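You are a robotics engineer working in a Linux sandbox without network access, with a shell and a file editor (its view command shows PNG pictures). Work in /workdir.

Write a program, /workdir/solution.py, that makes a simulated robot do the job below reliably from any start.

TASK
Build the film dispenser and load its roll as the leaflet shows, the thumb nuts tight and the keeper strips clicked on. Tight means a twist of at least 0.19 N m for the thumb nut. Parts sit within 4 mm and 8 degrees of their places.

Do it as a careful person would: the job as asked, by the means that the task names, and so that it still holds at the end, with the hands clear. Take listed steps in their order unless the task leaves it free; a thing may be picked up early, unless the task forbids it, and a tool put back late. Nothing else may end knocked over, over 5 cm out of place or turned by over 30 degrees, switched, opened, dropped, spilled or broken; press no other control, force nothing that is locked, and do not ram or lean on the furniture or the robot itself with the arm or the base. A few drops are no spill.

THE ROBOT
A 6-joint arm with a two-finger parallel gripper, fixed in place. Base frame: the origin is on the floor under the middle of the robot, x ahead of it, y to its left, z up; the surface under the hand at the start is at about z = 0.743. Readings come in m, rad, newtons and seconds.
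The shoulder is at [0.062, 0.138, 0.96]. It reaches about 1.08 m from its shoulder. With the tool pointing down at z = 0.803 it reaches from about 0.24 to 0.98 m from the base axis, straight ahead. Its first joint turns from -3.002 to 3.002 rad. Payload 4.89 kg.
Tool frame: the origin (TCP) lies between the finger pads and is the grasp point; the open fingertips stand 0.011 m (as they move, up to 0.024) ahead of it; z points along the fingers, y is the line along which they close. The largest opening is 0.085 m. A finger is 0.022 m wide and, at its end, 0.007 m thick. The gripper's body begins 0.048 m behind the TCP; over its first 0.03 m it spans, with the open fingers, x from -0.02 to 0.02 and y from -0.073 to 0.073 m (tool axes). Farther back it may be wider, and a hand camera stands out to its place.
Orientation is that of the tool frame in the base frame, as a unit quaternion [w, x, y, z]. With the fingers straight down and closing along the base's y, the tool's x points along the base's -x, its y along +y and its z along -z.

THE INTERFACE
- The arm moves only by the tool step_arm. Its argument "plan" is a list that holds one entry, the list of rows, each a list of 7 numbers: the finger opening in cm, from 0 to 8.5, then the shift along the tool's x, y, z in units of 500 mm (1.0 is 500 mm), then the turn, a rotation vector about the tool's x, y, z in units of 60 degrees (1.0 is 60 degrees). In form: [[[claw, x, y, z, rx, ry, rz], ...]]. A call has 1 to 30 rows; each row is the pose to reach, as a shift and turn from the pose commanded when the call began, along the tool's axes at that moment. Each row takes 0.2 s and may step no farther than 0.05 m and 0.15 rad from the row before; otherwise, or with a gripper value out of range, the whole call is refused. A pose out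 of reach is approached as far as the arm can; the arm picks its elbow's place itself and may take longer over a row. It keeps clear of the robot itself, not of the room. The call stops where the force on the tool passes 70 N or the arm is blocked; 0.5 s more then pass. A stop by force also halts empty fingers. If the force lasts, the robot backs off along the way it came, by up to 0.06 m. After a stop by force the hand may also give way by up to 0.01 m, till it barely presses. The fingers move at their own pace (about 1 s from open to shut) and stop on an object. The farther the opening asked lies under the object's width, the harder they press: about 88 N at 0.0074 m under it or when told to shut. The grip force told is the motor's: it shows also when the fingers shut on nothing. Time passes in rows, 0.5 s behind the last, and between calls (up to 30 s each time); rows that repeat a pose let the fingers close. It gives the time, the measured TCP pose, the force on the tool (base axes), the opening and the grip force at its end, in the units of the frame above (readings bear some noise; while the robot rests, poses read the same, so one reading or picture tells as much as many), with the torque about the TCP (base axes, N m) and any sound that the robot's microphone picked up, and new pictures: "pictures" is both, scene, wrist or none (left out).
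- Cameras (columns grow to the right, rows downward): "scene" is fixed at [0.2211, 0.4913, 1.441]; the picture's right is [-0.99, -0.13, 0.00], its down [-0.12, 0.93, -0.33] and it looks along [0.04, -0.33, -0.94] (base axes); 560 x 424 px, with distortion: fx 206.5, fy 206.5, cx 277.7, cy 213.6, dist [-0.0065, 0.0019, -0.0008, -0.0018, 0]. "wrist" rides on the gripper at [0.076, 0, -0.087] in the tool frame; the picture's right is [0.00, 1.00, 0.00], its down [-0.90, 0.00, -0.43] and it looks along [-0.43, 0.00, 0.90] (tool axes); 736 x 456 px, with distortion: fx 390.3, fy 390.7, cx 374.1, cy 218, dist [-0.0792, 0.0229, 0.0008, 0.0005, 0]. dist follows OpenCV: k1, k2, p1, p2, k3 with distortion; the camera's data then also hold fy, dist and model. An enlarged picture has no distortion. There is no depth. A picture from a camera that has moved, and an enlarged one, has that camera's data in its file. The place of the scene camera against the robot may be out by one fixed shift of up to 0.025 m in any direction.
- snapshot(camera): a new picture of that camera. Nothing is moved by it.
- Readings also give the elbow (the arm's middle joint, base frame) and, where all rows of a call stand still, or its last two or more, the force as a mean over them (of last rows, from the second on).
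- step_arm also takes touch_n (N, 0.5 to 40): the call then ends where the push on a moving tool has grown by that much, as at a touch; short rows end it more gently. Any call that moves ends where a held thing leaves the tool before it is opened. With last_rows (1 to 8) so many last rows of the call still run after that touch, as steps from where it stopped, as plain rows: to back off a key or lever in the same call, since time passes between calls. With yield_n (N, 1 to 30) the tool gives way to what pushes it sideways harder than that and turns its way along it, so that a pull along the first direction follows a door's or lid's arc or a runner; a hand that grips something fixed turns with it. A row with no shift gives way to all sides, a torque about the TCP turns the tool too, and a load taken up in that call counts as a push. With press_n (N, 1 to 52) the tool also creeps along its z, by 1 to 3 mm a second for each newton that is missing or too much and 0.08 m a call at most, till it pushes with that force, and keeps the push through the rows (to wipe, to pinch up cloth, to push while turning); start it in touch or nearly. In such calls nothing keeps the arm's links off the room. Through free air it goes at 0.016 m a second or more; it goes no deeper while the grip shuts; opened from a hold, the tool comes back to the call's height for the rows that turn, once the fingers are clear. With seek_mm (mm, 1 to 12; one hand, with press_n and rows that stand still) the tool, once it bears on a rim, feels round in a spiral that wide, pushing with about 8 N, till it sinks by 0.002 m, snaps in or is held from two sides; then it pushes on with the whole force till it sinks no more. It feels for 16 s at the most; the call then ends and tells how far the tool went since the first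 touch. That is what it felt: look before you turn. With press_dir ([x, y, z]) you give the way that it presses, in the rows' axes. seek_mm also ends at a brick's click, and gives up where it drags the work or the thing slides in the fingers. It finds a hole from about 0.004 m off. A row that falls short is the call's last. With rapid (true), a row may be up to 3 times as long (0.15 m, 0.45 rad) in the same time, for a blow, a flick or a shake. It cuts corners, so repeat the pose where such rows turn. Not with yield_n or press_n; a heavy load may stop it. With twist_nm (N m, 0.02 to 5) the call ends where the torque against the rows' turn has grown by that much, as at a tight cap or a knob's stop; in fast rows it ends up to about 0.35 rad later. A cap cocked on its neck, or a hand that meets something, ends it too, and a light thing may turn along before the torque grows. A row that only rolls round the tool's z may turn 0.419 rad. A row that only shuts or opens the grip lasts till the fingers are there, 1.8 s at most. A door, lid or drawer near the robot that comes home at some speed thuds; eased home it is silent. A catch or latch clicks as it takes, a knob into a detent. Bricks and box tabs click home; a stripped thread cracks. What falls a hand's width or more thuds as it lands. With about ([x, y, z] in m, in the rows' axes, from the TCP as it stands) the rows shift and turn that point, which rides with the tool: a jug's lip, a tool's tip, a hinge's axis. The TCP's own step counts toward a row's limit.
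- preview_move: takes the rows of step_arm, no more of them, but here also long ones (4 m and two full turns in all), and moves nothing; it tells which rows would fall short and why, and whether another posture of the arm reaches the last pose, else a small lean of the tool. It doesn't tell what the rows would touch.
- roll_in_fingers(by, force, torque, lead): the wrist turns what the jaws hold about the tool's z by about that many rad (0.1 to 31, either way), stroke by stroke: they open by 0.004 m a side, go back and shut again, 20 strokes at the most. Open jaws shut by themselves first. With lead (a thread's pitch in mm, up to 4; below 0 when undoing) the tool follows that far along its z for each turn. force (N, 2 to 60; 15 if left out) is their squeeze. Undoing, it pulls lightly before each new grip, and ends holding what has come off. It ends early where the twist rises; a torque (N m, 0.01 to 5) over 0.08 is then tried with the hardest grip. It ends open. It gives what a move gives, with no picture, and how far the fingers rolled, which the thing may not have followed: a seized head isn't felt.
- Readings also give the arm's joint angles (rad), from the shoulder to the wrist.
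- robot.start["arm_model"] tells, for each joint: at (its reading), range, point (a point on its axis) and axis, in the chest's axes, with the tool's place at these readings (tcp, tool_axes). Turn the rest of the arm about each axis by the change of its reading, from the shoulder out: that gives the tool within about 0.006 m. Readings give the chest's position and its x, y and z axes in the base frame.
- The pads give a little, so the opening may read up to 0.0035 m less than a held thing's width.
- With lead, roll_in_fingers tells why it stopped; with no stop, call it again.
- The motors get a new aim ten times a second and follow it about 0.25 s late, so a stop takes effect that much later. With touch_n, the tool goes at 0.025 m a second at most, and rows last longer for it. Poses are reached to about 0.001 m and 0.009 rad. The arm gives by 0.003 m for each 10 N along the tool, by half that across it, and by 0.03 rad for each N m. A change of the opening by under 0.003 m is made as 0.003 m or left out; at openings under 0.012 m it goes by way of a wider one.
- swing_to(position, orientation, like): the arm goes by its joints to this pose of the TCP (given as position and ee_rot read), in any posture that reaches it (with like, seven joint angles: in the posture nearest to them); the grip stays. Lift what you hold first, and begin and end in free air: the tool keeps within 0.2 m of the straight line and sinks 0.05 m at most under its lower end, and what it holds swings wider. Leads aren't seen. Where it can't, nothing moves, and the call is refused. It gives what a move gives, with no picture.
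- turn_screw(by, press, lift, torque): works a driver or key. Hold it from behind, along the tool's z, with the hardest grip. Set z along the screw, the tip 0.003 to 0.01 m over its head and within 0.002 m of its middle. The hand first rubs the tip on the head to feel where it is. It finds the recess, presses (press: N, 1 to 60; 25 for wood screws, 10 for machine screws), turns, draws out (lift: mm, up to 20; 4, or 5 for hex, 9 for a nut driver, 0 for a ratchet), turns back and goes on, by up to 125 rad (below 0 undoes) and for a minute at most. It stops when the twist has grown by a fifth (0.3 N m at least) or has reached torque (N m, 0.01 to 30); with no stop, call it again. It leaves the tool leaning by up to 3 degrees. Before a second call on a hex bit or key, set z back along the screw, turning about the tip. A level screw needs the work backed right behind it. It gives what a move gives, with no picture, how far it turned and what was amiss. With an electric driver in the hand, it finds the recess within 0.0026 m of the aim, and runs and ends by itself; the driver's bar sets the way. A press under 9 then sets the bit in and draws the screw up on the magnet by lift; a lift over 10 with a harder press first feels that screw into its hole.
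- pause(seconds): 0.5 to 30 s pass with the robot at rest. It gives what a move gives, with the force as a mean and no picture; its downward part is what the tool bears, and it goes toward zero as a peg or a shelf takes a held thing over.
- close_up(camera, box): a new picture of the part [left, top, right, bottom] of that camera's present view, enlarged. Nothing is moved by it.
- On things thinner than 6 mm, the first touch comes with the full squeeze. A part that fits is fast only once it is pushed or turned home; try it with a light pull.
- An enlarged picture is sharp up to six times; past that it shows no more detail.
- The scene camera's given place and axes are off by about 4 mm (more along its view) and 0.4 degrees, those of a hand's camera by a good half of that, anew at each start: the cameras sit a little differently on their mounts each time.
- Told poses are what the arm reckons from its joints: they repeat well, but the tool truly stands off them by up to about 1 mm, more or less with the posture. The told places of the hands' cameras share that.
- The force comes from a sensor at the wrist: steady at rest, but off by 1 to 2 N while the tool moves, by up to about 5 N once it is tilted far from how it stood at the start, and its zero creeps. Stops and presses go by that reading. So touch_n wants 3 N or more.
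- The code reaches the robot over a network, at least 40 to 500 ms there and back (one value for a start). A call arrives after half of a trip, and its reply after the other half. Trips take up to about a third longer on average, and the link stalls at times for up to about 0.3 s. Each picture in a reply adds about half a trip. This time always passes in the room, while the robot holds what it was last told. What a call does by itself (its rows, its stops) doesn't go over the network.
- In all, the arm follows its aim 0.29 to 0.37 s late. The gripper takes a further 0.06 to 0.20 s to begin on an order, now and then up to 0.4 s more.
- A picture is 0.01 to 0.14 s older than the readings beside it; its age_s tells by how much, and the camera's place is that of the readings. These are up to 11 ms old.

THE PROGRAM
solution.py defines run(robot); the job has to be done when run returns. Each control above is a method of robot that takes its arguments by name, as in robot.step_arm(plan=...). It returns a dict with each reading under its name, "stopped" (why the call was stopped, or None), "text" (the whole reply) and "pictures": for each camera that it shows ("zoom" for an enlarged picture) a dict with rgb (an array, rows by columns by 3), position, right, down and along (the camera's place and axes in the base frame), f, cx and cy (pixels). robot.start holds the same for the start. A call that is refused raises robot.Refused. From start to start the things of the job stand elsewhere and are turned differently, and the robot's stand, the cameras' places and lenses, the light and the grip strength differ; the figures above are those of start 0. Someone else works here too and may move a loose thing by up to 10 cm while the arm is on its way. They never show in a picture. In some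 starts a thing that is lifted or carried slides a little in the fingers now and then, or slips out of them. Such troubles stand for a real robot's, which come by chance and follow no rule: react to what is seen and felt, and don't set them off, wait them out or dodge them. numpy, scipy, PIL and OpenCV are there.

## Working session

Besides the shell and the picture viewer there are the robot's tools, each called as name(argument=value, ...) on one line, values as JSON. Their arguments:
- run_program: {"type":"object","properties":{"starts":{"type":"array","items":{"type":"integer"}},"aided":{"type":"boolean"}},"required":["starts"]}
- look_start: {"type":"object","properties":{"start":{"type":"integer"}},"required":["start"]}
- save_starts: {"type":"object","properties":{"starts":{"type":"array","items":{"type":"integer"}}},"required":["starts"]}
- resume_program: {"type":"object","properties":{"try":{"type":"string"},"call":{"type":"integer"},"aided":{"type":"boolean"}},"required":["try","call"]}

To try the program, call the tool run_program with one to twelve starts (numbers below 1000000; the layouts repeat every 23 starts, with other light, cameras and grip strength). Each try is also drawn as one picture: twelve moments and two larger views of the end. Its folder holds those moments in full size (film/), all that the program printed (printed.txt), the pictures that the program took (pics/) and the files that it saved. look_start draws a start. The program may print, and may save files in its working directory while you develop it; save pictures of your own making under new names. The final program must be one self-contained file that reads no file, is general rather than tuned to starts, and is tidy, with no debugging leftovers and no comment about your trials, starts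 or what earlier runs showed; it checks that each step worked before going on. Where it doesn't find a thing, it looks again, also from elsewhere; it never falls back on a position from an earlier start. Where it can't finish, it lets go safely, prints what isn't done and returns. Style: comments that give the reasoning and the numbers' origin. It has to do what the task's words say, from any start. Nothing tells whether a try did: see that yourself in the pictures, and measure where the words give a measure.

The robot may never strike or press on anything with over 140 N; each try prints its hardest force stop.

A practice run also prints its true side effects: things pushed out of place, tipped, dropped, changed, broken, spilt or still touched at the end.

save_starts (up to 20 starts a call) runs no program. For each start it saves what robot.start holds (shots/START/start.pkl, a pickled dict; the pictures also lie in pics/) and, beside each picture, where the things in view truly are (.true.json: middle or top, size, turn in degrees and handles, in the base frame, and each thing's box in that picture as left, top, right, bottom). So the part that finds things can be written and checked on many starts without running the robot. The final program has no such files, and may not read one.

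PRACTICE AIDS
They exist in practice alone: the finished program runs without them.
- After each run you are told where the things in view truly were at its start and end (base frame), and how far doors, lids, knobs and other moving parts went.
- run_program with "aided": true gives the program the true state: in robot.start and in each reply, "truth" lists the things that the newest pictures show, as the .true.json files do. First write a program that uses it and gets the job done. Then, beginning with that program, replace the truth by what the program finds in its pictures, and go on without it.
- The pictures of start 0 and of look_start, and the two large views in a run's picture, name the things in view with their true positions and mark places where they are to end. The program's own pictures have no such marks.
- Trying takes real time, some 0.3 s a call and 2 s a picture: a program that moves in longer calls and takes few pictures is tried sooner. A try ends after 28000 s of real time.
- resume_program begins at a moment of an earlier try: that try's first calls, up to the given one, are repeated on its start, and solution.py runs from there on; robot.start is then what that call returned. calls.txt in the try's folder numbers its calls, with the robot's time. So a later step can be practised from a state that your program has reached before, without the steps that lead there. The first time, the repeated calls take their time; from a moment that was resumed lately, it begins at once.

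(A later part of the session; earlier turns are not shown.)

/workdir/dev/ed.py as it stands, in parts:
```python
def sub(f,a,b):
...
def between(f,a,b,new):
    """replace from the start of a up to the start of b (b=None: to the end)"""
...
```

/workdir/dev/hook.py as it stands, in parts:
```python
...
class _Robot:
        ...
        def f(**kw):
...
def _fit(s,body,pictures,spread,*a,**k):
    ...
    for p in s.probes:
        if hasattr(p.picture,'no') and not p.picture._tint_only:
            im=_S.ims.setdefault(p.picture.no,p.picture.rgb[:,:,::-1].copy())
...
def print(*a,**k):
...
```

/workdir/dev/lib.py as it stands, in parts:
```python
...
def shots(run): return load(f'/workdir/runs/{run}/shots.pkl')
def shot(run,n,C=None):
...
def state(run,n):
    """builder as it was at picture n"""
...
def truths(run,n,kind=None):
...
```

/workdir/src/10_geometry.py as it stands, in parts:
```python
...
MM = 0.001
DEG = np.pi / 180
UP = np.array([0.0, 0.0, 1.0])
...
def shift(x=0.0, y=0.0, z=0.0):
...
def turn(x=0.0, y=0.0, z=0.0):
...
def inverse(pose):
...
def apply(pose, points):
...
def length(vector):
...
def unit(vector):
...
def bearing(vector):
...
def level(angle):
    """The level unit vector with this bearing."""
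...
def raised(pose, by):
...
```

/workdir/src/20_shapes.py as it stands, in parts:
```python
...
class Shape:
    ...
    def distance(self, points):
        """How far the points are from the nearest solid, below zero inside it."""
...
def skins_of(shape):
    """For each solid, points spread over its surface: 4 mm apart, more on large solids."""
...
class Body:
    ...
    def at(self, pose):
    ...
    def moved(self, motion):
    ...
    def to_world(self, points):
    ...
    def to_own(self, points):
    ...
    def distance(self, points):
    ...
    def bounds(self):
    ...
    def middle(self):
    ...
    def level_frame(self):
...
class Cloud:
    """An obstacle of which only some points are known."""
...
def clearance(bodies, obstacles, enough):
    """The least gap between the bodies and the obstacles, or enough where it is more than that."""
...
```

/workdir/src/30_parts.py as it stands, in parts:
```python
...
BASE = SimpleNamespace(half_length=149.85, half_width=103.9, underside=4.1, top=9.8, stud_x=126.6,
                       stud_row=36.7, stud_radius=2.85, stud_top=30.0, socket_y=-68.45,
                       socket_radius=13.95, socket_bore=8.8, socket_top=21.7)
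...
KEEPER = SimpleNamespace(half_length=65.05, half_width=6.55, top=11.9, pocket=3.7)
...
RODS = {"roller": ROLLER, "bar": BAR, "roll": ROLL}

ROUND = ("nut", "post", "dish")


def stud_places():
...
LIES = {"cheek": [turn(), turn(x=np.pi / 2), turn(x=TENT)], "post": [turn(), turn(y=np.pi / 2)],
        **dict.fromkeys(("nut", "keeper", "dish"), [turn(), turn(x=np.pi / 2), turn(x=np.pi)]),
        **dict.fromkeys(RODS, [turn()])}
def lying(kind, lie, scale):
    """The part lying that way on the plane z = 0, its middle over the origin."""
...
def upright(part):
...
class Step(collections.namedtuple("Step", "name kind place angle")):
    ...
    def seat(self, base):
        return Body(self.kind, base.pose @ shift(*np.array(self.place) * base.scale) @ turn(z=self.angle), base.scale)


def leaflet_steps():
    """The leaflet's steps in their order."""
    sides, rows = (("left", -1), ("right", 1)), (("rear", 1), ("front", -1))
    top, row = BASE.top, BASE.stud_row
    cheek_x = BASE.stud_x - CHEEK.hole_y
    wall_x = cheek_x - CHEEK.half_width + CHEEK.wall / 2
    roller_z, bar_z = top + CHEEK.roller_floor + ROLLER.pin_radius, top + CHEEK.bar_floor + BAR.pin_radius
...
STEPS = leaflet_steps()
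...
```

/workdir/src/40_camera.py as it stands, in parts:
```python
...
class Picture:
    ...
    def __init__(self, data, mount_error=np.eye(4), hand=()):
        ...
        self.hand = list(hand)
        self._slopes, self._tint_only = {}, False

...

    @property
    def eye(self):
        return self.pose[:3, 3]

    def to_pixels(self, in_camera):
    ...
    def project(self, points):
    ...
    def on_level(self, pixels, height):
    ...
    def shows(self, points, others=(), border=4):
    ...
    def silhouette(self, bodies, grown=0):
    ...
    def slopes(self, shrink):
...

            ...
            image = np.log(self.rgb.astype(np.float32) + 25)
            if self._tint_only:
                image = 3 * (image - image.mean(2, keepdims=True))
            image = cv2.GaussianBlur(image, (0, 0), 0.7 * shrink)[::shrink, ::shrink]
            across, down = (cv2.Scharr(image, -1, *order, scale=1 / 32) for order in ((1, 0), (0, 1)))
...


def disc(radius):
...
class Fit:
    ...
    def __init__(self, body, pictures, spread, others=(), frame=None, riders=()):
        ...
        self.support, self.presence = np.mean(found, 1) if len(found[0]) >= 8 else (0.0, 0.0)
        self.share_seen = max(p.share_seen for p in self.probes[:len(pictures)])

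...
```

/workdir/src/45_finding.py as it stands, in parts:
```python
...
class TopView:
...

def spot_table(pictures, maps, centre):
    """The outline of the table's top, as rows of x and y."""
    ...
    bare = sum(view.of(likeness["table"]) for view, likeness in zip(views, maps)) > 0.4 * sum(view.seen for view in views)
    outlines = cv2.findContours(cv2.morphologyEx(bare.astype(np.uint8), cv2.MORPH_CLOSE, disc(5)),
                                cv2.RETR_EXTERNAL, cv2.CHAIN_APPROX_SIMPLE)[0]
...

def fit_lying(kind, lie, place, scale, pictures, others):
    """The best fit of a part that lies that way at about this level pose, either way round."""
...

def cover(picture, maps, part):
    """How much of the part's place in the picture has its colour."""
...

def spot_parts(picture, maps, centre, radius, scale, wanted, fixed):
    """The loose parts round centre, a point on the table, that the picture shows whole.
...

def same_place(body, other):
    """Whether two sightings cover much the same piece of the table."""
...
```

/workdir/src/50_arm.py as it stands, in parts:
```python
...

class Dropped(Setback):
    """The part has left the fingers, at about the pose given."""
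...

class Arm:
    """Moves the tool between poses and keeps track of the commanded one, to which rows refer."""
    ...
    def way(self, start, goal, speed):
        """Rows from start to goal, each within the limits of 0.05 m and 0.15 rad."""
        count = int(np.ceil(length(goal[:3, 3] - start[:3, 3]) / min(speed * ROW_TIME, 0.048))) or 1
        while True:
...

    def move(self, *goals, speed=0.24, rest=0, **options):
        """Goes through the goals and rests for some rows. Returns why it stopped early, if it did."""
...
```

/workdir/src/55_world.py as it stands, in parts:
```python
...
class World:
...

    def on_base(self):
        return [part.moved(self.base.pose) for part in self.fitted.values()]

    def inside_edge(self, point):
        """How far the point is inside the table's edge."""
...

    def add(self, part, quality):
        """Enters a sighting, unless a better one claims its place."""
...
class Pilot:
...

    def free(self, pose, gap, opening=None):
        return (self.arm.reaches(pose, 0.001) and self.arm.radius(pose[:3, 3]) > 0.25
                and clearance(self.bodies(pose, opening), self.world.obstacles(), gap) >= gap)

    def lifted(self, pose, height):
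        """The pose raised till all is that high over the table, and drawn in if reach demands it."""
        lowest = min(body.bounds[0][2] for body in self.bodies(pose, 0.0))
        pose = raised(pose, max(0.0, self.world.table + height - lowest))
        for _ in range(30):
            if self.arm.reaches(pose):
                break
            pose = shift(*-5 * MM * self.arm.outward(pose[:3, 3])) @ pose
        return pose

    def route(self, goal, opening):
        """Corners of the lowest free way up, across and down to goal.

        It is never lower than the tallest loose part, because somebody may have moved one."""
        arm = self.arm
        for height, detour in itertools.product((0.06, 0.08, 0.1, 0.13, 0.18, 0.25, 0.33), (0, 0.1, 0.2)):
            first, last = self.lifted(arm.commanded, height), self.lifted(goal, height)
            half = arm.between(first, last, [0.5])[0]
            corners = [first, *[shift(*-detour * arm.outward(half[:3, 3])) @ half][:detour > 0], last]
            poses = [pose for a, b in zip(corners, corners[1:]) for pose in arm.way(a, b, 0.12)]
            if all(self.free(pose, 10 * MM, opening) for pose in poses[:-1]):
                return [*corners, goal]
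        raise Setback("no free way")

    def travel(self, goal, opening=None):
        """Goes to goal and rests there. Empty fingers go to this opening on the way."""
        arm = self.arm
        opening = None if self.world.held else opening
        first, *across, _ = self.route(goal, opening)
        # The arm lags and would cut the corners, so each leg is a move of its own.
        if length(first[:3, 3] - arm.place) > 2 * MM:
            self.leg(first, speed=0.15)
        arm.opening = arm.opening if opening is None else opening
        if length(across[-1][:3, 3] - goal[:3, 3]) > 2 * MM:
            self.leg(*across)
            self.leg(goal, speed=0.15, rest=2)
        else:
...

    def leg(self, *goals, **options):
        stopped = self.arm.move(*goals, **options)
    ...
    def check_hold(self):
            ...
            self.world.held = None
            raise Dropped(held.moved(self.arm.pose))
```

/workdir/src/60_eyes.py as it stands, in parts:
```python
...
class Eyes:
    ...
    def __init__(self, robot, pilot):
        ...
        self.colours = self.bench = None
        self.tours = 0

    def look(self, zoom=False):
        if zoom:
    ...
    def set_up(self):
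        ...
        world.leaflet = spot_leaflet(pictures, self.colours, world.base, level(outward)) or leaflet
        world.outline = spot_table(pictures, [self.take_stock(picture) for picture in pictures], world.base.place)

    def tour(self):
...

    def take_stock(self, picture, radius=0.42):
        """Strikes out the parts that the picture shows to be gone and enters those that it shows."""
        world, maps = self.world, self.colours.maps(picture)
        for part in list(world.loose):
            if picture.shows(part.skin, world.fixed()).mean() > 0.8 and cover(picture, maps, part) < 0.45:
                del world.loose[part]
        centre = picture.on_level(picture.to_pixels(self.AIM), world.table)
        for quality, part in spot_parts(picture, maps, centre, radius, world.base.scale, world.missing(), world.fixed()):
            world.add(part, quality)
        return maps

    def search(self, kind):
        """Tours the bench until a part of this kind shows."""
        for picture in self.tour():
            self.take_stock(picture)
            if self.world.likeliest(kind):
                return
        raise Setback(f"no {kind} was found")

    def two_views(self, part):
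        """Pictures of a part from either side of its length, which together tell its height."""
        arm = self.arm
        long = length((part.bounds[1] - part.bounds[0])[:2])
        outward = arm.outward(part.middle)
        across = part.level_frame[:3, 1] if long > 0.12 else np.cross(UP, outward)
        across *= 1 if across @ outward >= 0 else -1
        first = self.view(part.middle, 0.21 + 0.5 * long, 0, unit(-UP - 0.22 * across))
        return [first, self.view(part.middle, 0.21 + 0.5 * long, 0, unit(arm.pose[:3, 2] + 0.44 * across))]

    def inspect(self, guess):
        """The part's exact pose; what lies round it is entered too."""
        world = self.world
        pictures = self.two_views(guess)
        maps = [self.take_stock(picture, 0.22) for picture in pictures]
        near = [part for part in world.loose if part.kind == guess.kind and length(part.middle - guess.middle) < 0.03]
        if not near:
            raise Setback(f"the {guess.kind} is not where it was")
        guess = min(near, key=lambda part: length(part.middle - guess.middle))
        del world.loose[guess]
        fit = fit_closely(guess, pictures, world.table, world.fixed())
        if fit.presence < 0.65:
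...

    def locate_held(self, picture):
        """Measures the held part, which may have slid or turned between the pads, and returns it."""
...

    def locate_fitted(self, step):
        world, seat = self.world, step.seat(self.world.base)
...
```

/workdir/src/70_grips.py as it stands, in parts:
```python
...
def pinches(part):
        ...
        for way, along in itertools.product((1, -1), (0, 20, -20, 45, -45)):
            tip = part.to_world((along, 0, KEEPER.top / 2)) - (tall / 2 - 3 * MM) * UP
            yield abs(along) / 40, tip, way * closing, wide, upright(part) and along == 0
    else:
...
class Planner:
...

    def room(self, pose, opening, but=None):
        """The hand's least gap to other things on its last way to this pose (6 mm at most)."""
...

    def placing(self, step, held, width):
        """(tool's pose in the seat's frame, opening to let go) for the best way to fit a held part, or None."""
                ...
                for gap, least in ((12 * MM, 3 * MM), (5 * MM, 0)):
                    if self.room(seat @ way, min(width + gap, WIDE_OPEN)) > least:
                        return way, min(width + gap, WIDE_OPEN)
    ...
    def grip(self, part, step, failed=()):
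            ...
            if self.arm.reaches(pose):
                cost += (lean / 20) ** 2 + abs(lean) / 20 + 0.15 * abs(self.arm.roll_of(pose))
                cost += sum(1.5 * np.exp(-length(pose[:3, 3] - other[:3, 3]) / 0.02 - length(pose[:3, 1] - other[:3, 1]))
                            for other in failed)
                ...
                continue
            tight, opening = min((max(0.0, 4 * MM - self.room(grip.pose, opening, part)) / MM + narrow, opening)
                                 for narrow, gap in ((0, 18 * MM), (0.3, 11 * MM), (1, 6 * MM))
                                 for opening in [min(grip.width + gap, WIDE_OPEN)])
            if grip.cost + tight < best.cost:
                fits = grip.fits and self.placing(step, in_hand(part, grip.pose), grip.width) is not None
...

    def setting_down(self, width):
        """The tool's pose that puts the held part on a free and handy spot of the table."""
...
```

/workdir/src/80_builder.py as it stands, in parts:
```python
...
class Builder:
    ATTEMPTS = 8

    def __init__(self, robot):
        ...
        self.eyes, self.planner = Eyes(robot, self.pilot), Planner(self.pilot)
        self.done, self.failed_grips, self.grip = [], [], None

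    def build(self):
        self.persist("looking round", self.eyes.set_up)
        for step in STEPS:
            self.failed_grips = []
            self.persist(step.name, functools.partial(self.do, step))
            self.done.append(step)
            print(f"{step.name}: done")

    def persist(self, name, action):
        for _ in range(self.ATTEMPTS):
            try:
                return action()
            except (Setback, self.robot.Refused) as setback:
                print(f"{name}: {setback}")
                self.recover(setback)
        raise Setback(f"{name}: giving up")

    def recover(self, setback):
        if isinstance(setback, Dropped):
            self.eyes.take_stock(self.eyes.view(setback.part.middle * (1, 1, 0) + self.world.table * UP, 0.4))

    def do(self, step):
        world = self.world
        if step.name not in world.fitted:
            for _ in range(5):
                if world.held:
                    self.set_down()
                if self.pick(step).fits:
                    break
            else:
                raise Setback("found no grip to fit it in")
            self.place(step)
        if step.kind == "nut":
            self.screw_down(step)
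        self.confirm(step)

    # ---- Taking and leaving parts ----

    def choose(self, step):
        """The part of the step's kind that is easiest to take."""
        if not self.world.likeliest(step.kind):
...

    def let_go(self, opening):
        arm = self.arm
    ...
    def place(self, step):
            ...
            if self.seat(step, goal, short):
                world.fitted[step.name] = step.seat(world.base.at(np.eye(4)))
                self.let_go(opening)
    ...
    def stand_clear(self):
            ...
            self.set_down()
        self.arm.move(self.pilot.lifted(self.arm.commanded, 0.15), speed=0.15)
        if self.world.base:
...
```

View /workdir/pics/m.png

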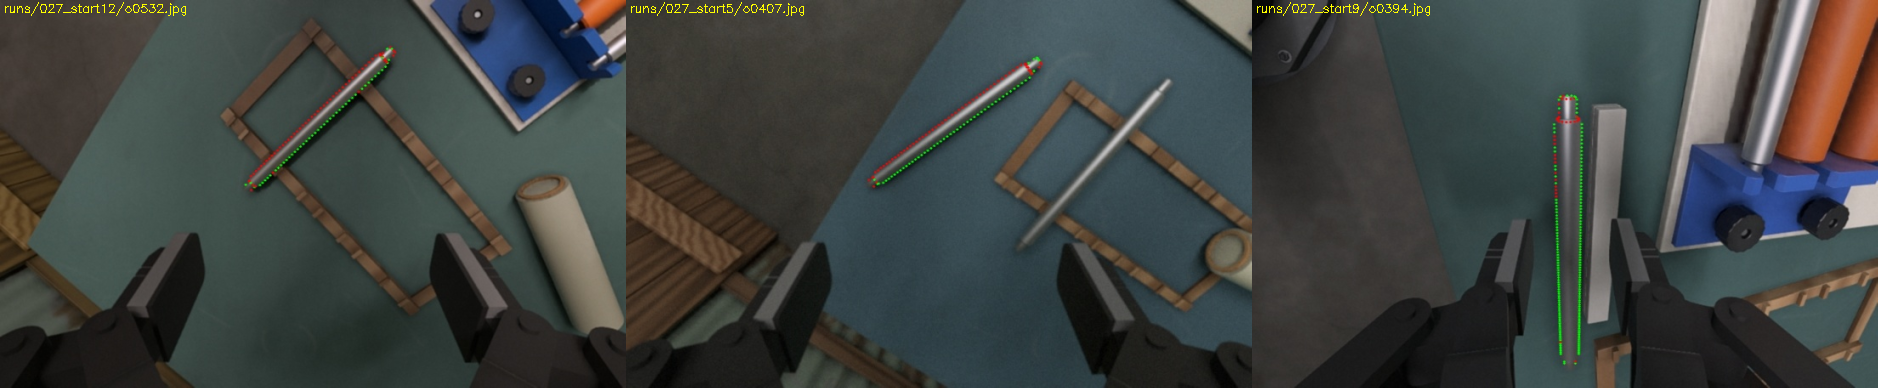

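```bash
cd /workdir && python3 - <<'EOF'
exec(open('/workdir/dev/ed.py').read())
# ---- camera: twin showing a likeness map
between(40,'        self._slopes, self._tint_only = {}, False','    @property\n    def eye','''        self._slopes = {}

    def showing(self, likeness):
        """The same view with a map (0 to 1) for its content, so that the map's edges can be fitted."""
        twin = copy.copy(self)
        twin.rgb, twin._slopes = np.dstack(3 * [100 + 40 * likeness]), {}
        return twin

''')
sub(40,'''            if self._tint_only:
                image = 3 * (image - image.mean(2, keepdims=True))
''','')
sub('/workdir/dev/hook.py',"not p.picture._tint_only","p.picture.rgb.dtype==np.uint8")
sub(40,'''        self.share_seen = max(p.share_seen''','''        self.count = len(found[0])
        self.share_seen = max(p.share_seen''')
between(45,'def fit_lying(','def cover(','''def loose_maps(picture, colours, world):
    """The colour maps without the things that are known to stand fixed.

    On the plate, grey parts don't show by their tint. There, whatever has edges that the base and
    its fitted parts don't account for is taken for one."""
    maps, fitted, base = colours.maps(picture), world.on_base(), world.base
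    plate, covered = picture.silhouette([base], 2), picture.silhouette(fitted, 2)
    pixel = base.distance(picture.eye) / picture.focal[0]
    known = np.zeros_like(plate)
    for skin in skins_of(base.shape)[1:]:
        cv2.fillConvexPoly(known, cv2.convexHull(picture.project(base.to_world(skin)).round().astype(np.int32)), 1)
    plain = cv2.erode(plate, disc(2 + 4 * MM / pixel)) > cv2.dilate(known | covered | picture.hand_mask, disc(2 * MM / pixel))
    across, down, grain = picture.slopes(1)
    edges = (np.hypot(across.mean(2), down.mean(2)) > 0.008 + 1.5 * grain) & plain
    tabletop = np.zeros_like(plate)
    bare = cv2.findNonZero(cv2.morphologyEx(maps["table"], cv2.MORPH_OPEN, disc(7)) | plate)
    if bare is not None:
        tabletop = cv2.dilate(cv2.fillConvexPoly(tabletop, cv2.convexHull(bare), 1), disc(2))
    tabletop &= 1 - picture.silhouette([world.leaflet], 2)
    for kind in LIES:
        alike = GREY_KINDS if kind in GREY_KINDS else (kind,)
        if kind in GREY_KINDS:
            wide = np.ptp(lying(kind, turn(), base.scale).skin[:, 1])
            stray = cv2.morphologyEx(edges.astype(np.uint8), cv2.MORPH_CLOSE, disc(0.6 * wide / pixel))
            maps[kind] = maps[kind] * np.where(plate > picture.silhouette(fitted), stray, 1)
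        maps[kind] = (maps[kind] * (tabletop > picture.silhouette([part for part in fitted if part.kind in alike], 3))
                      ).astype(np.float32)
    return maps


def fit_lying(kind, lie, place, scale, pictures, others=(), loosely=False):
    """The best fit of a part that lies that way at about this level pose, either way round.

    loosely lets it lean as well, as on an edge or another part."""
    body = lying(kind, lie, scale)
    long, wide, _ = body.bounds[1] - body.bounds[0]
    if kind in ROUND:
        turns, spin = (1, 0) if abs(lie[2, 2]) > 0.9 else (8, 0.25)
    else:
        turns, spin = 1 if kind in RODS else 2, 0.25 * wide / long + 0.03
    spread = np.array([3 * MM + 0.1 * wide, 3 * MM + 0.1 * wide, MM, 0, 0, spin])
    if kind in RODS:
        # A rod may lie on the table, on its rest 10 mm higher, or with one end on each.
        place, spread = raised(place, 5 * MM), spread + (0.2 * wide, 0, 3 * MM, 0, 0.03, 0)
    if loosely:
        spread += (0, 0, 4 * MM, 0.15 * (kind not in RODS), 0.12, 0)
    return max((Fit(body.moved(place @ turn(z=angle)), pictures, spread, others, place)
                for angle in np.arange(turns) * 2 * np.pi / turns), key=merit)


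def merit(fit):
    """Ranks fits of a part in different lies, by the edges found less those missed.

    The count matters because one lie may have all the edges of another and some more."""
    return np.sqrt(fit.count) * (fit.support - 0.5) * (1.1 if upright(fit.body) else 1)


def with_maps(pictures, maps, kind):
    """What to fit a loose part to. A shiny rod's flank may be as dark as the table, so its map is added."""
    return [*pictures, *(picture.showing(m[kind]) for picture, m in zip(pictures, maps) if kind in RODS)]


def fit_closely(guess, pictures, maps, world):
    """A part's pose from two close views. It is taken to lie flat unless another pose fits clearly better."""
    kind, scale, others = guess.kind, guess.scale, world.fixed()
    views = with_maps(pictures, maps, kind)
    place = raised(guess.level_frame, world.floor(guess.middle) - guess.middle[2])
    spin = 0.03 * (kind not in ROUND or abs(guess.pose[2, 2]) < 0.9)
    free = Fit(guess, views, (4 * MM, 3 * MM, 5 * MM, 0.06 * (kind not in RODS), 0.06, spin), others, guess.level_frame)
    if kind in RODS:
        flat = Fit(lying(kind, turn(), scale).moved(place), views, (4 * MM, 3 * MM, 0.5 * MM, 0, 0, spin), others)
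    else:
        flat = max((fit_lying(kind, lie, place, scale, views, others) for lie in LIES[kind]), key=merit)
    best = free if free.support > flat.support + (0.04 if kind in RODS else 0.1) else flat
    if best.presence < 0.8 or best.support < 0.6:
        fits = [fit_lying(kind, lie, place, scale, views, others, True)
                for lie in LIES[kind] for place in places_aloft(lying(kind, lie, scale), guess.middle, pictures, maps, world)]
        best = max([best, *(fit for fit in fits if fit.support > best.support + 0.05)], key=lambda fit: fit.support)
    return best


def footprints(view, likeness, body, least, most):
    """(score, level pose under it) of the patches in a top view that are as large as this lying body."""
    long, wide, tall = body.bounds[1] - body.bounds[0]
    turns = 1 if abs(long / wide - 1) < 0.1 else max(18, int(3 * long / wide))
    return [(score, raised(place, -tall / 2)) for score, place in view.patches(likeness, (long, wide), turns, least, most)]


def places_aloft(body, centre, pictures, maps, world):
    """The two likeliest places of a part at unknown height: where its patches in both pictures agree."""
    found = []
    for height in world.table + body.middle[2] + np.arange(0, 0.07, 0.008):
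        views = [TopView(picture, (*centre[:2], height), body.bounds[1][0] + 0.05, 2 * MM) for picture in pictures]
        likeness = np.mean([view.of(m[body.kind]) for view, m in zip(views, maps)], 0) ** 2
        found += footprints(views[0], likeness, body, 0.2, 1)
    return [place for _, place in sorted(found, key=lambda entry: -entry[0])[:2]]


''')
between(45,'def spot_parts(','def same_place(','''def spot_parts(picture, maps, centre, radius, world):
    """(quality, part) for the loose parts round centre, a point on the table, that the picture shows whole.

    A patch of the right colour and size gives a guess. If the part's edges don't bear it out, it
    remains as a poor one, for a closer look."""
    scale = world.base.scale
    for kind, count in world.missing().items():
        model = lying(kind, turn(), scale)
        long, wide, tall = model.bounds[1] - model.bounds[0]
        view = TopView(picture, centre + tall / 2 * UP, radius, max(2 * MM, wide / 14))
        for score, place in footprints(view, view.of(maps[kind]), model, 0.35, count + 2):
            ends = apply(place, [(side * (long / 2 + 6 * MM), 0, tall / 2) for side in (-1, 0, 1)])
            if not picture.shows(ends).all() or (length(ends - view.centre) > radius).any():
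                continue
            floor = world.floor(place[:3, 3])
            place[:3, 3] = picture.on_level(picture.project(ends[1]), floor + tall / 2) - tall / 2 * UP
            best = (0.3 * score, model.moved(place))
            for lie in LIES[kind]:
                fit = fit_lying(kind, lie, place, scale, with_maps([picture], [maps], kind))
                if fit.presence > 0.65 and fit.share_seen > 0.8 and cover(picture, maps, fit.body) > 0.55:
                    sureness = fit.presence if kind in RODS else fit.support * (1 if upright(fit.body) else 0.7)
                    best = max(best, (score * sureness, fit.body), key=lambda entry: entry[0])
                    if fit.support > 0.75:
                        break
            yield best


''')
sub(30,'ROUND = ("nut", "post", "dish")\n','ROUND = ("nut", "post", "dish")\nGREY_KINDS = ("nut", "bar", "keeper", "roll")\n')
sub(30,'''@ turn(z=self.angle), base.scale)
''','''@ turn(z=self.angle), base.scale)

    def holds(self, base, part):
        """Whether the part is in its seat, well within the task's 4 mm and 8 degrees. A nut may still be up on its stud."""
        error = inverse(self.seat(base).pose) @ part.pose
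        axes = (0,) if self.kind in RODS else (2,) if self.kind in ROUND else (0, 2)
        return (length(error[:2, 3]) < 3 * MM and -3 * MM < error[2, 3] < (10 if self.kind == "nut" else 3) * MM
                and upright(part) and all(abs(error[k, k]) > np.cos(5 * DEG) for k in axes))
''')
sub(55,'''    def inside_edge(''','''    def floor(self, point):
        """The height of the plate or the table under this point."""
        over = (np.abs(self.base.to_own(point)[:2]) < (BASE.half_length, BASE.half_width)).all()
        return self.table + over * BASE.top * self.base.scale

    def inside_edge(''')
sub(55,'''    def add(self, part, quality):''','''    def all_found(self, *kinds):
        return all(sum(self.loose[part] > 0.3 for part in self.likeliest(kind)) == self.missing()[kind] for kind in kinds)

    def add(self, part, quality):''')
between(55,'    def free(self','    def leg(self','''    def free(self, pose, gap, opening=None):
        return (self.arm.reaches(pose, 0.001) and self.arm.radius(pose[:3, 3]) > 0.25
                and clearance(self.bodies(pose, opening), self.world.obstacles(), gap) >= gap)

    def height(self, pose):
        """How high the lowest point of the hand and its load is over the table."""
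        return min(body.bounds[0][2] for body in self.bodies(pose, 0.0)) - self.world.table

    def at_height(self, pose, height):
        """The pose brought to that height, and drawn in if the arm's reach demands it."""
        pose = raised(pose, height - self.height(pose))
        for _ in range(30):
            if self.arm.reaches(pose):
                break
            pose = shift(*-5 * MM * self.arm.outward(pose[:3, 3])) @ pose
        return pose

    def profile(self, poses, floors, opening):
        """The least heights, none under its floor, at which these poses clear everything, or None."""
        heights = []
        for pose, floor in zip(poses, floors):
            trials = floor + np.array([0, 0.012, 0.024, 0.036, 0.05, 0.065, 0.085, 0.11, 0.15, 0.2, 0.26, 0.32])
            heights.append(next((h for h in trials if self.free(self.at_height(pose, h), 13 * MM, opening)), None))
            if heights[-1] is None:
                return None
        # The arm lags and cuts corners, so it rises a row early, and by no more than 25 mm a row.
        rows = np.arange(len(poses))
        return (np.array(heights) - 25 * MM * np.maximum(np.abs(rows - rows[:, None]) - 1, 0)).max(1)

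    def route(self, goal, opening):
        """Poses of a free way from above the tool to above goal: straight, or bent to keep low.

        A part is carried low and over the table, so that a fall would do little harm. While some
        part's place is unknown, and with an empty hand, the way is higher than any part."""
        arm, world, start = self.arm, self.world, self.arm.commanded
        low = 0.022 if world.held and world.all_found(*LIES) else 0.065
        half, span = arm.between(start, goal, [0.5])[0], (goal - start)[:3, 3] * (1, 1, 0)
        routes = []
        for bend in (0, 0.25, -0.25, 0.5, -0.5):
            corner = shift(*bend * np.cross(UP, span)) @ half
            poses = [start, *arm.way(start, corner, 0.12), *arm.way(corner, goal, 0.12)]
            if bend and world.held and world.inside_edge(corner[:3, 3]) < 0.08:
                continue
            heights = self.profile(poses, [low if world.held else max(low, self.height(pose)) for pose in poses], opening)
            if heights is not None:
                heights[[0, -1]] = np.maximum(heights[[0, -1]], (self.height(start), self.height(goal)))
                routes.append(((heights ** 2).sum(), [self.at_height(*entry) for entry in zip(poses, heights)]))
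                if not world.held or length(span) < 0.1:
                    break
        if not routes:
            raise Setback("there is no free way")
        return min(routes, key=lambda entry: entry[0])[1]

    def travel(self, goal, opening=None):
        """Goes to goal and rests there. Empty fingers go to this opening on the way."""
        arm, held = self.arm, self.world.held
        opening = None if held else opening
        first, *across = self.route(goal, opening)
        if length(first[:3, 3] - arm.commanded[:3, 3]) > 2 * MM:
            self.leg(first, speed=0.12)
        arm.opening = arm.opening if opening is None else opening
        # An empty hand goes twice as fast.
        across = across if held else across[::-2][::-1]
        if length(across[-1][:3, 3] - goal[:3, 3]) > 2 * MM:
            self.leg(*across)
            self.leg(goal, speed=0.12, rest=2)
        else:
            self.leg(*across[:-1], goal, rest=2)
        if opening is not None and abs(arm.width - opening) > 3 * MM:
            arm.set_opening(opening)

''')
sub(50,'min(speed * ROW_TIME, 0.048)','min(speed * ROW_TIME, 0.049)')
sub(50,'speed=0.24, rest=0','speed=0.245, rest=0')
between(60,'    def take_stock(','    def locate_held(','''    def take_stock(self, picture, radius=0.42):
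        """Strikes out the parts that the picture shows to be gone and enters those that it shows."""
        world, maps = self.world, loose_maps(picture, self.colours, self.world)
        for part in list(world.loose):
            top = part.skin[part.skin[:, 2] >= part.middle[2]]
            if picture.shows(top, world.fixed()).mean() > 0.8 and cover(picture, maps, part) < 0.35:
                del world.loose[part]
        centre = picture.on_level(picture.to_pixels(self.AIM), world.table)
        for quality, part in sorted(spot_parts(picture, maps, centre, radius, world), key=lambda entry: -entry[0]):
            if world.inside_edge(part.middle) > -0.05 and (quality > 0.3 or not any(
                    same_place(part, other) for other in self.false_leads if other.kind == part.kind)):
                world.add(part, quality)
        return maps

    def search(self, kind, near):
        """Looks round near, then over the base and then the whole bench, till all parts of this kind are found."""
        world = self.world
        places = [np.array([*point[:2], world.table]) for point in (near, world.base.place)]
        views = (self.view(place, 0.4, roll) for place in places for roll in (0, 1.5, -1.5))
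        for picture in itertools.chain(views, self.tour()):
            self.take_stock(picture)
            if world.all_found(kind):
                break

    def two_views(self, part):
        """Pictures of a part from either side of its length, which together tell its height."""
        arm = self.arm
        long = length((part.bounds[1] - part.bounds[0])[:2])
        outward = arm.outward(part.middle)
        across = part.level_frame[:3, 1] if part.kind not in ROUND else np.cross(UP, outward)
        across *= 1 if across @ outward >= 0 else -1
        first = self.view(part.middle, 0.21 + 0.5 * long, 0, unit(-UP - 0.3 * across))
        return [first, self.view(part.middle, 0.21 + 0.5 * long, 0, unit(arm.pose[:3, 2] + 0.57 * across))]

    def inspect(self, guess):
        """The part's exact pose; what lies round it is entered too."""
        world = self.world
        pictures = self.two_views(guess)
        maps = [self.take_stock(picture, 0.22) for picture in pictures]
        near = [part for part in world.loose if part.kind == guess.kind and length(part.middle - guess.middle) < 0.03]
        guess = min(near, key=lambda part: length(part.middle - guess.middle), default=guess)
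        world.loose.pop(guess, None)
        fit = fit_closely(guess, pictures, maps, world)
        if fit.presence < 0.6 or min(cover(*view, fit.body) for view in zip(pictures, maps)) < 0.4:
            self.false_leads.append(guess)
            raise Lost(f"the {guess.kind} is not where it seemed to be", guess)
        world.add(fit.body, 1.0)
        wood = np.vstack([spot_wood(*view, fit.body.middle, world) for view in zip(pictures, maps)])
        world.rest = Cloud(wood) if len(wood) else None
        return fit.body

    def last_look(self, part):
        """The part as seen from just above it; somebody may have moved it while the arm was on its way."""
        world, picture = self.world, self.look()
        maps = loose_maps(picture, self.colours, world)
        fit = Fit(part, with_maps([picture], [maps], part.kind), (MM, MM, 0, 0, 0, 0.01 * (part.kind not in ROUND)),
                  world.fixed(), part.level_frame)
        if fit.presence < 0.5:
            del world.loose[part]
            raise Lost(f"the {part.kind} has been moved", part)
        return fit.body

''')
between(60,'    def locate_fitted(',None,'''    def sees_fitted(self, step, picture):
        """Whether the picture shows the step's part in its seat."""
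        world, seat = self.world, step.seat(self.world.base)
        others = [part.moved(world.base.pose) for name, part in world.fitted.items() if name != step.name]
        fit = Fit(seat, [picture], (1.5 * MM, 1.5 * MM, MM, 0.01, 0.01, 0.01), [world.base, *others])
        return fit.presence > 0.6 and step.holds(world.base, fit.body)


''')
sub(60,'        self.tours = 0\n\n','        self.tours, self.false_leads = 0, []\n\n')
sub(60,'''        world.outline = spot_table(pictures, [self.take_stock(picture) for picture in pictures], world.base.place)
''','''        world.outline = spot_table(pictures, self.colours, world.base.place)
        for picture in pictures:
            self.take_stock(picture)
''')
between(45,'def spot_table(','    outlines = cv2.findContours(cv2.morphologyEx(bare','''def spot_table(pictures, colours, centre):
    """The outline of the table's top, as rows of x and y."""
    views = [TopView(picture, centre, 0.8, 8 * MM) for picture in pictures]
    times_bare = sum(view.of(colours.maps(picture)["table"]) for view, picture in zip(views, pictures))
    bare = times_bare > 0.4 * sum(view.seen for view in views)
''')
between(50,'class Dropped(','class Arm:','''class Lost(Setback):
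    """A part is no longer where it was; part gives its last known pose."""

    def __init__(self, message, part):
        super().__init__(message)
        self.part = part


''')
sub(55,'raise Dropped(held.moved(self.arm.pose))','raise Lost(f"the {held.kind} slipped out of the fingers", held.moved(self.arm.pose))')
# ---- grips
sub(70,'''            tip = part.to_world((along, 0, KEEPER.top / 2)) - (tall / 2 - 3 * MM) * UP
''','''            # One that has to be turned over is taken by its upper edge, which leaves the hand room to lean.
            tip = part.to_world((along, 0, KEEPER.top / 2)) + (3 * MM - tall / 2 if upright(part) else 1.5 * MM) * UP
''')
between(70,'    def room(self','    def placing(','''    def room(self, pose, width, opening, but=None):
        """The hand's least gap to other things (6 mm at most) as it comes to this pose and shuts to width."""
        hands = [self.arm.hand(drawn_back(pose, by), wide) for by, wide in ((15 * MM, opening), (0, opening), (0, width))]
        return clearance([*hands, self.arm.wrist(pose)], self.world.obstacles(but), 6 * MM)

    def workable(self, pose, width):
        """Whether the arm reaches the pose and the approach to it, and stays off the table."""
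        arm = self.arm
        return (arm.reaches(pose) and arm.reaches(drawn_back(pose, 45 * MM)) and
                min(body.bounds[0][2] for body in (arm.hand(pose, width), arm.wrist(pose))) > self.world.table + 1.2 * MM)

''')
sub(70,'self.room(seat @ way, min(','self.room(seat @ way, width, min(')
sub(70,'self.room(grip.pose, opening, part)','self.room(grip.pose, grip.width, opening, part)')
sub(70,'''                                 for opening in [min(grip.width + gap, WIDE_OPEN)])''','''                                 for opening in [min(grip.width + gap, WIDE_OPEN)]
                                 if narrow == 1 or self.workable(grip.pose, opening))''')
sub(70,'''                cost += (lean / 20) ** 2 + abs(lean) / 20 + 0.15 * abs(self.arm.roll_of(pose))
''','''                if part.kind in ROUND and not upright(part):
                    # The nearer to its top side it is taken, the farther the hand can turn it up.
                    cost += 10 * (1 + pose[:3, 2] @ part.pose[:3, 2])
                else:
                    cost += (lean / 20) ** 2 + abs(lean) / 20
                cost += 0.15 * abs(self.arm.roll_of(pose))
''')
between(70,'    def setting_down(',None,'''    def best_lie(self, width):
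        """The held part on the plane z = 0, as near upright as the hand can bring it without touching that plane.

        Let go there, it falls onto the nearest face, so a part that was upside down takes two goes."""
        held = self.world.held
        axis = np.eye(3)[1 if held.kind in ROUND else 0]
        for tilt, way in itertools.product(np.arange(0, 181, 4) * DEG, (1, -1)):
            part = lying(held.kind, turn(*way * tilt * axis), held.scale)
            pose = part.pose @ inverse(held.pose)
            hand = self.arm.hand(pose, width)
            behind_pads = hand.skin[hand.to_own(hand.skin)[:, 2] < -20]
            if pose[2, 2] < -0.5 and hand.bounds[0][2] > 0 and behind_pads[:, 2].min() > 4 * MM:
                return part
        raise Setback("the part can't be set down")

    def setting_down(self, width):
        """The tool's pose that puts the held part on a free and handy spot of the table."""
        arm, world, held = self.arm, self.world, self.world.held
        resting = self.best_lie(width)
        spots = [arm.shoulder * (1, 1, 0) + radius * level(bearing(arm.outward(arm.place)) + swing * DEG) + world.table * UP
                 for radius in np.arange(0.45, 0.87, 0.04) for swing in range(-90, 91, 3)]
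        spots = sorted((spot for spot in spots if world.inside_edge(spot) > 0.07), key=lambda spot: length(spot - arm.place))
        for gap, spot in itertools.product((35 * MM, 22 * MM, 10 * MM), spots):
            if min(body.distance(spot[None])[0] for body in world.obstacles()) < gap:
                continue
            parts = [resting.moved(shift(*spot) @ turn(z=angle)) for angle in np.arange(12) * 30 * DEG]
            for part in sorted(parts, key=lambda part: abs(arm.roll_of(part.pose @ inverse(held.pose)))):
                pose = part.pose @ inverse(held.pose)
                if (arm.reaches(drawn_back(pose, 0.06), 0.02) and arm.wrist(pose).bounds[0][2] > world.table + 0.01
                        and clearance([part], world.obstacles(), gap) >= gap
                        and min(map(world.inside_edge, part.skin[::20])) > gap
                        and self.room(pose, width, width + 12 * MM) > 5 * MM):
                    return pose
        raise Setback("there is no room to set the part down")


''')
# ---- builder
between(80,'    def build(self):','    def let_go(','''    def build(self):
        self.persist("looking round", self.eyes.set_up)
        for step in STEPS:
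            self.complete(step)
        # Later work may have disturbed earlier work.
        pictures = self.persist("checking", self.eyes.overview)
        for step in STEPS:
            if not any(self.eyes.sees_fitted(step, picture, True) for picture in pictures):
                self.done.remove(step)
                self.complete(step)

    def complete(self, step):
        self.failed_grips = []
        self.persist(step.name, functools.partial(self.do, step))
        self.done.append(step)
        print(f"{step.name}: done")

    def persist(self, name, action):
        lost = None
        for _ in range(self.ATTEMPTS):
            try:
                if lost:
                    part, lost = lost, None
                    self.eyes.search(part.kind, part.middle)
                return action()
            except (Setback, self.robot.Refused) as setback:
                print(f"{name}: {setback}")
                lost = setback.part if isinstance(setback, Lost) else None
        raise Setback(f"{name}: giving up")

    def do(self, step):
        world = self.world
        if step.name not in world.fitted:
            self.bring(step)
        if step.kind == "nut" and step not in self.tight:
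            self.screw_down(step)
            self.tight.add(step)
        picture = self.eyes.view(step.seat(world.base).middle, 0.25)
        if not self.eyes.locate_base(picture):
            self.eyes.find_base_again()
            raise Setback("the base has been moved")
        if not self.eyes.sees_fitted(step, picture):
            self.tight.discard(step)
            world.add(world.fitted.pop(step.name).moved(world.base.pose), 1.0)
            raise Setback("it doesn't seem to be in its place")

    def bring(self, step):
        """Gets a part into the step's seat, setting it down on the way if it needs another grip."""
        world = self.world
        for _ in range(5):
            if world.held:
                self.set_down()
            part = self.eyes.inspect(self.choose(step))
            # A keeper counts only once its click has been heard.
            if step.holds(world.base, part) and step.kind != "keeper":
                return world.enter(step)
            if self.pick(part, step).fits:
                return self.place(step)
        raise Setback("no grip was found to fit it in")

    # ---- Taking and leaving parts ----

    def choose(self, step):
        """The part to take: one that has fallen on the base and is in the way, or else the easiest."""
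        world = self.world
        if not world.likeliest(step.kind):
            self.eyes.search(step.kind, world.base.place)
        parts = world.likeliest(step.kind)
        if not parts:
            self.eyes.false_leads.clear()
            raise Setback(f"no {step.kind} was found")
        parts = [part for part in parts if clearance([part], [world.base], 0.06) < 0.06 and
                 world.floor(part.middle) > world.table] or parts
        grips = [grip for part in parts if (grip := self.planner.grip(part, step, self.failed_grips))]
        return min(grips, key=lambda grip: grip.cost).part if grips else parts[0]

    def pick(self, part, step):
        arm, world, pilot = self.arm, self.world, self.pilot
        grip = self.grip = self.planner.grip(part, step, self.failed_grips)
        if not grip:
            raise Setback(f"the {part.kind} can't be reached")
        pilot.travel(drawn_back(grip.pose, 40 * MM), grip.opening)
        seen = self.eyes.last_look(part)
        goal = seen.pose @ inverse(part.pose) @ grip.pose
        self.failed_grips.append(goal)
        arm.settle(drawn_back(goal, 30 * MM))
        arm.tare()
        if arm.move(goal, touch_n=6) and length(arm.place - goal[:3, 3]) > 2 * MM:
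            arm.move(drawn_back(goal, 40 * MM), speed=0.1)
            raise Setback("the fingers met something")
        arm.settle(goal)
        arm.set_opening(grip.width - HANDLING[part.kind].squeeze * MM)
        # The pads give, so the opening may read up to 3.5 mm less than the part's width.
        if not max(grip.width - 4.5 * MM, MM) < arm.width < grip.width + 2.5 * MM or arm.reply["gripper_force"] < 5:
            self.let_go(grip.opening)
            raise Setback(f"the fingers didn't get the {part.kind}")
        del world.loose[part]
        world.held, arm.held_width = in_hand(seen, goal), arm.width
        pilot.leg(drawn_back(goal, 22 * MM), speed=0.06)
        self.failed_grips.pop()
        return grip

''')
sub(80,'self.done, self.failed_grips, self.grip = [], [], None','self.done, self.tight, self.failed_grips, self.grip = [], set(), [], None')
sub(80,'ATTEMPTS = 8','ATTEMPTS = 10')
sub(80,'world.fitted[step.name] = step.seat(world.base.at(np.eye(4)))','world.enter(step)')
sub(80,'self.pilot.lifted(self.arm.commanded, 0.15)','drawn_back(self.arm.commanded, 0.02)')
sub(55,'''    def on_base(self):''','''    def enter(self, step):
        self.fitted[step.name] = step.seat(self.base.at(np.eye(4)))
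        self.loose = {part: seen for part, seen in self.loose.items()
                      if self.missing()[part.kind] and not (part.kind == step.kind and step.holds(self.base, part))}

    def on_base(self):''')
between(60,'    def sees_fitted(',None,'''    def overview(self):
        pictures = [self.view(self.world.base.middle, 0.36, roll) for roll in (1.4, 0, -1.4)]
        if not self.locate_base(pictures[-1]):
            self.find_base_again()
            raise Setback("the base has been moved")
        return pictures

    def sees_fitted(self, step, picture, if_hidden=False):
        """Whether the picture shows the step's part in its seat."""
        world, seat = self.world, step.seat(self.world.base)
        others = [part.moved(world.base.pose) for name, part in world.fitted.items() if name != step.name]
        fit = Fit(seat, [picture], (1.5 * MM, 1.5 * MM, MM, 0.01, 0.01, 0.01), [world.base, *others])
        return if_hidden if fit.share_seen < 0.3 else fit.presence > 0.6 and step.holds(world.base, fit.body)


''')
EOF
cat > dev/t3.py <<'EOF'
exec(open('/workdir/dev/lib.py').read())
import re
# replay survey + all inspections
for run in sys.argv[1:]:
    log=open(f'/workdir/runs/{run}/log.txt').read(); n0=int(re.search(r'\[(\d+) \d+s\] SETUP',log)[1])
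    B=state(run,min(n for n in shots(run) if n>n0)); w=B.world; w.loose={}; t=time.time()
    pics=[shot(run,n,B.eyes.mount_error) for n,s in shots(run).items() if n<n0 and s['bench'] is not None and 'dist' in s['data'] and np.any(s['data']['dist'])]
    outline=w.outline=spot_table(pics,B.eyes.colours,w.base.place)
    for p in pics: B.eyes.take_stock(p)
    print(run,len(pics),'%.0fs'%(time.time()-t),w.all_found(*LIES),' '.join(sorted(b.kind+('' if upright(b) else 'L')+'%.0f'%(100*q) for b,q in w.loose.items())))
    out=[]; t=time.time()
    for kind,a,b in list(dict.fromkeys(re.findall(r'fit_closely (\w+) .*pic \[(\d+), (\d+)\]',log)))[:16]:
        B=state(run,int(a)); w=B.world; w.outline=outline; ps=[shot(run,int(a)),shot(run,int(b))]; B.eyes.two_views=lambda p:ps
        c=ps[0].on_level(ps[0].to_pixels(Eyes.AIM),w.table+.01); g=min([p for p in w.loose if p.kind==kind],key=lambda p:length(p.middle-c))
        keep=[]; fc=fit_closely
        def fit_closely(*a,fc=fc): keep.append(fc(*a)); return keep[-1]
        try: B.eyes.inspect(g); ok=''
        except Setback: ok='X'
        fit_closely=fc; f=keep[0]; e=min((f.body.middle-t['centre'] for t in truths(run,int(b),kind)),key=length,default=np.ones(3))*1000
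        out.append(f"{kind}{ok}{'' if upright(f.body) else 'L'} {f.support*100:.0f}/{f.presence*100:.0f}"+(f' {length(e[:2]):.1f},{e[2]:.1f}' if length(e)>1.6 else ''))
    print('   %.0fs'%(time.time()-t),'; '.join(out))
EOF
(python3 dev/t3.py 027_start5 027_start9 026_start1 > /tmp/a.txt 2>&1 & python3 dev/t3.py 027_start12 027_start10 026_start0 > /tmp/b.txt 2>&1; wait); cat /tmp/a.txt /tmp/b.txt
```

```text
027_start5 12 33s True bar11 bar11 bar13 bar47 bar54 cheek13 cheek15 cheek49 cheek55 dish61 keeper56 keeper78 nut65 nut67 nut68 nut72 post58 roll13 roll18 roll41 roller71 roller73
   49s cheek 75/81; cheek 75/82; cheek 73/79; cheek 74/82; nut 88/97; nut 85/91; nut 83/96; nut 83/96; roller 72/83; roller 75/82 1.7,-0.3; roller 74/81; barX 55/60; bar 61/66; barX 55/60; bar 62/67; bar 56/61
027_start9 12 25s True bar12 bar24 bar51 bar59 cheek23 cheek50 cheek58 dish64 keeper79 keeper80 nut64 nut67 nut67 nut68 post59 roll56 roller62 roller63
   28s cheek 85/88; cheek 82/87; nut 94/96; nut 92/97; nut 94/98; nut 95/98; roller 76/85 0.7,1.8; roller 77/89 0.7,2.1; roller 76/88 0.7,2.1; bar 66/72; bar 59/65 1.7,0.9; barX 51/59; bar 54/63; barX 47/52 1.2,4.1
026_start1 12 33s True bar11 bar56 bar70 cheek59 cheek61 dish52 keeper13 keeper67 keeper68 nut72 nut74 nut75 nut75 post12 post56 roll17 roll52 roller62 roller66
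   31s cheek 78/83 1.6,0.6; cheek 87/89 1.7,0.3; nut 93/98; nut 93/97; nut 95/98; nut 86/95; nut 91/96; nut 93/98; nut 87/97; nut 90/95; roller 75/85 1.5,1.7; roller 74/86 1.2,1.5; bar 65/67 1.9,-0.0
027_start12 12 25s False bar11 bar49 bar68 cheek13 cheek17 cheek59 cheek59 dish62 keeper80 keeper80 nut77 nut79 nut82 nut82 post47 roll18 roller62 roller65
   37s cheek 81/85; cheek 85/86; nut 92/95; nut 92/94; nut 89/96; nut 91/96; roller 75/80; roller 73/84; bar 51/65; bar 52/63; bar 51/65; bar 52/64; bar 52/64; bar 53/65; bar 51/66; bar 53/65
027_start10 12 24s False bar12 bar17 bar24 bar60 cheek18 cheek55 cheek60 dish66 keeper76 keeper78 nut72 nut75 nut79 nut80 post12 post61 roll51 roller70 roller73
   45s cheek 83/87; cheek 86/93 1.8,0.5; cheek 84/88 1.5,-0.9; cheek 84/89; nut 93/98; nut 96/98; nut 92/97 1.2,1.1; nut 89/91; roller 78/87; roller 83/87 1.6,0.9; bar 74/76; bar 68/69; keeper 98/98; keeper 100/100; roll 77/83 1.5,0.9; post 88/95
026_start0 12 33s True bar24 bar53 bar61 cheek11 cheek53 cheek56 dish57 keeper76 keeper82 nut74 nut78 nut78 nut78 post12 post13 post15 post63 roll11 roll19 roll56 roller64 roller71
   37s cheek 87/88; cheek 82/85; nut 97/97; nut 93/96; nut 96/97; nut 92/94; roller 74/85; roller 78/87; bar 72/78; bar 65/72; keeper 84/86; keeper 99/99; roll 94/97; post 90/95 1.0,-1.3; dish 96/99
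```

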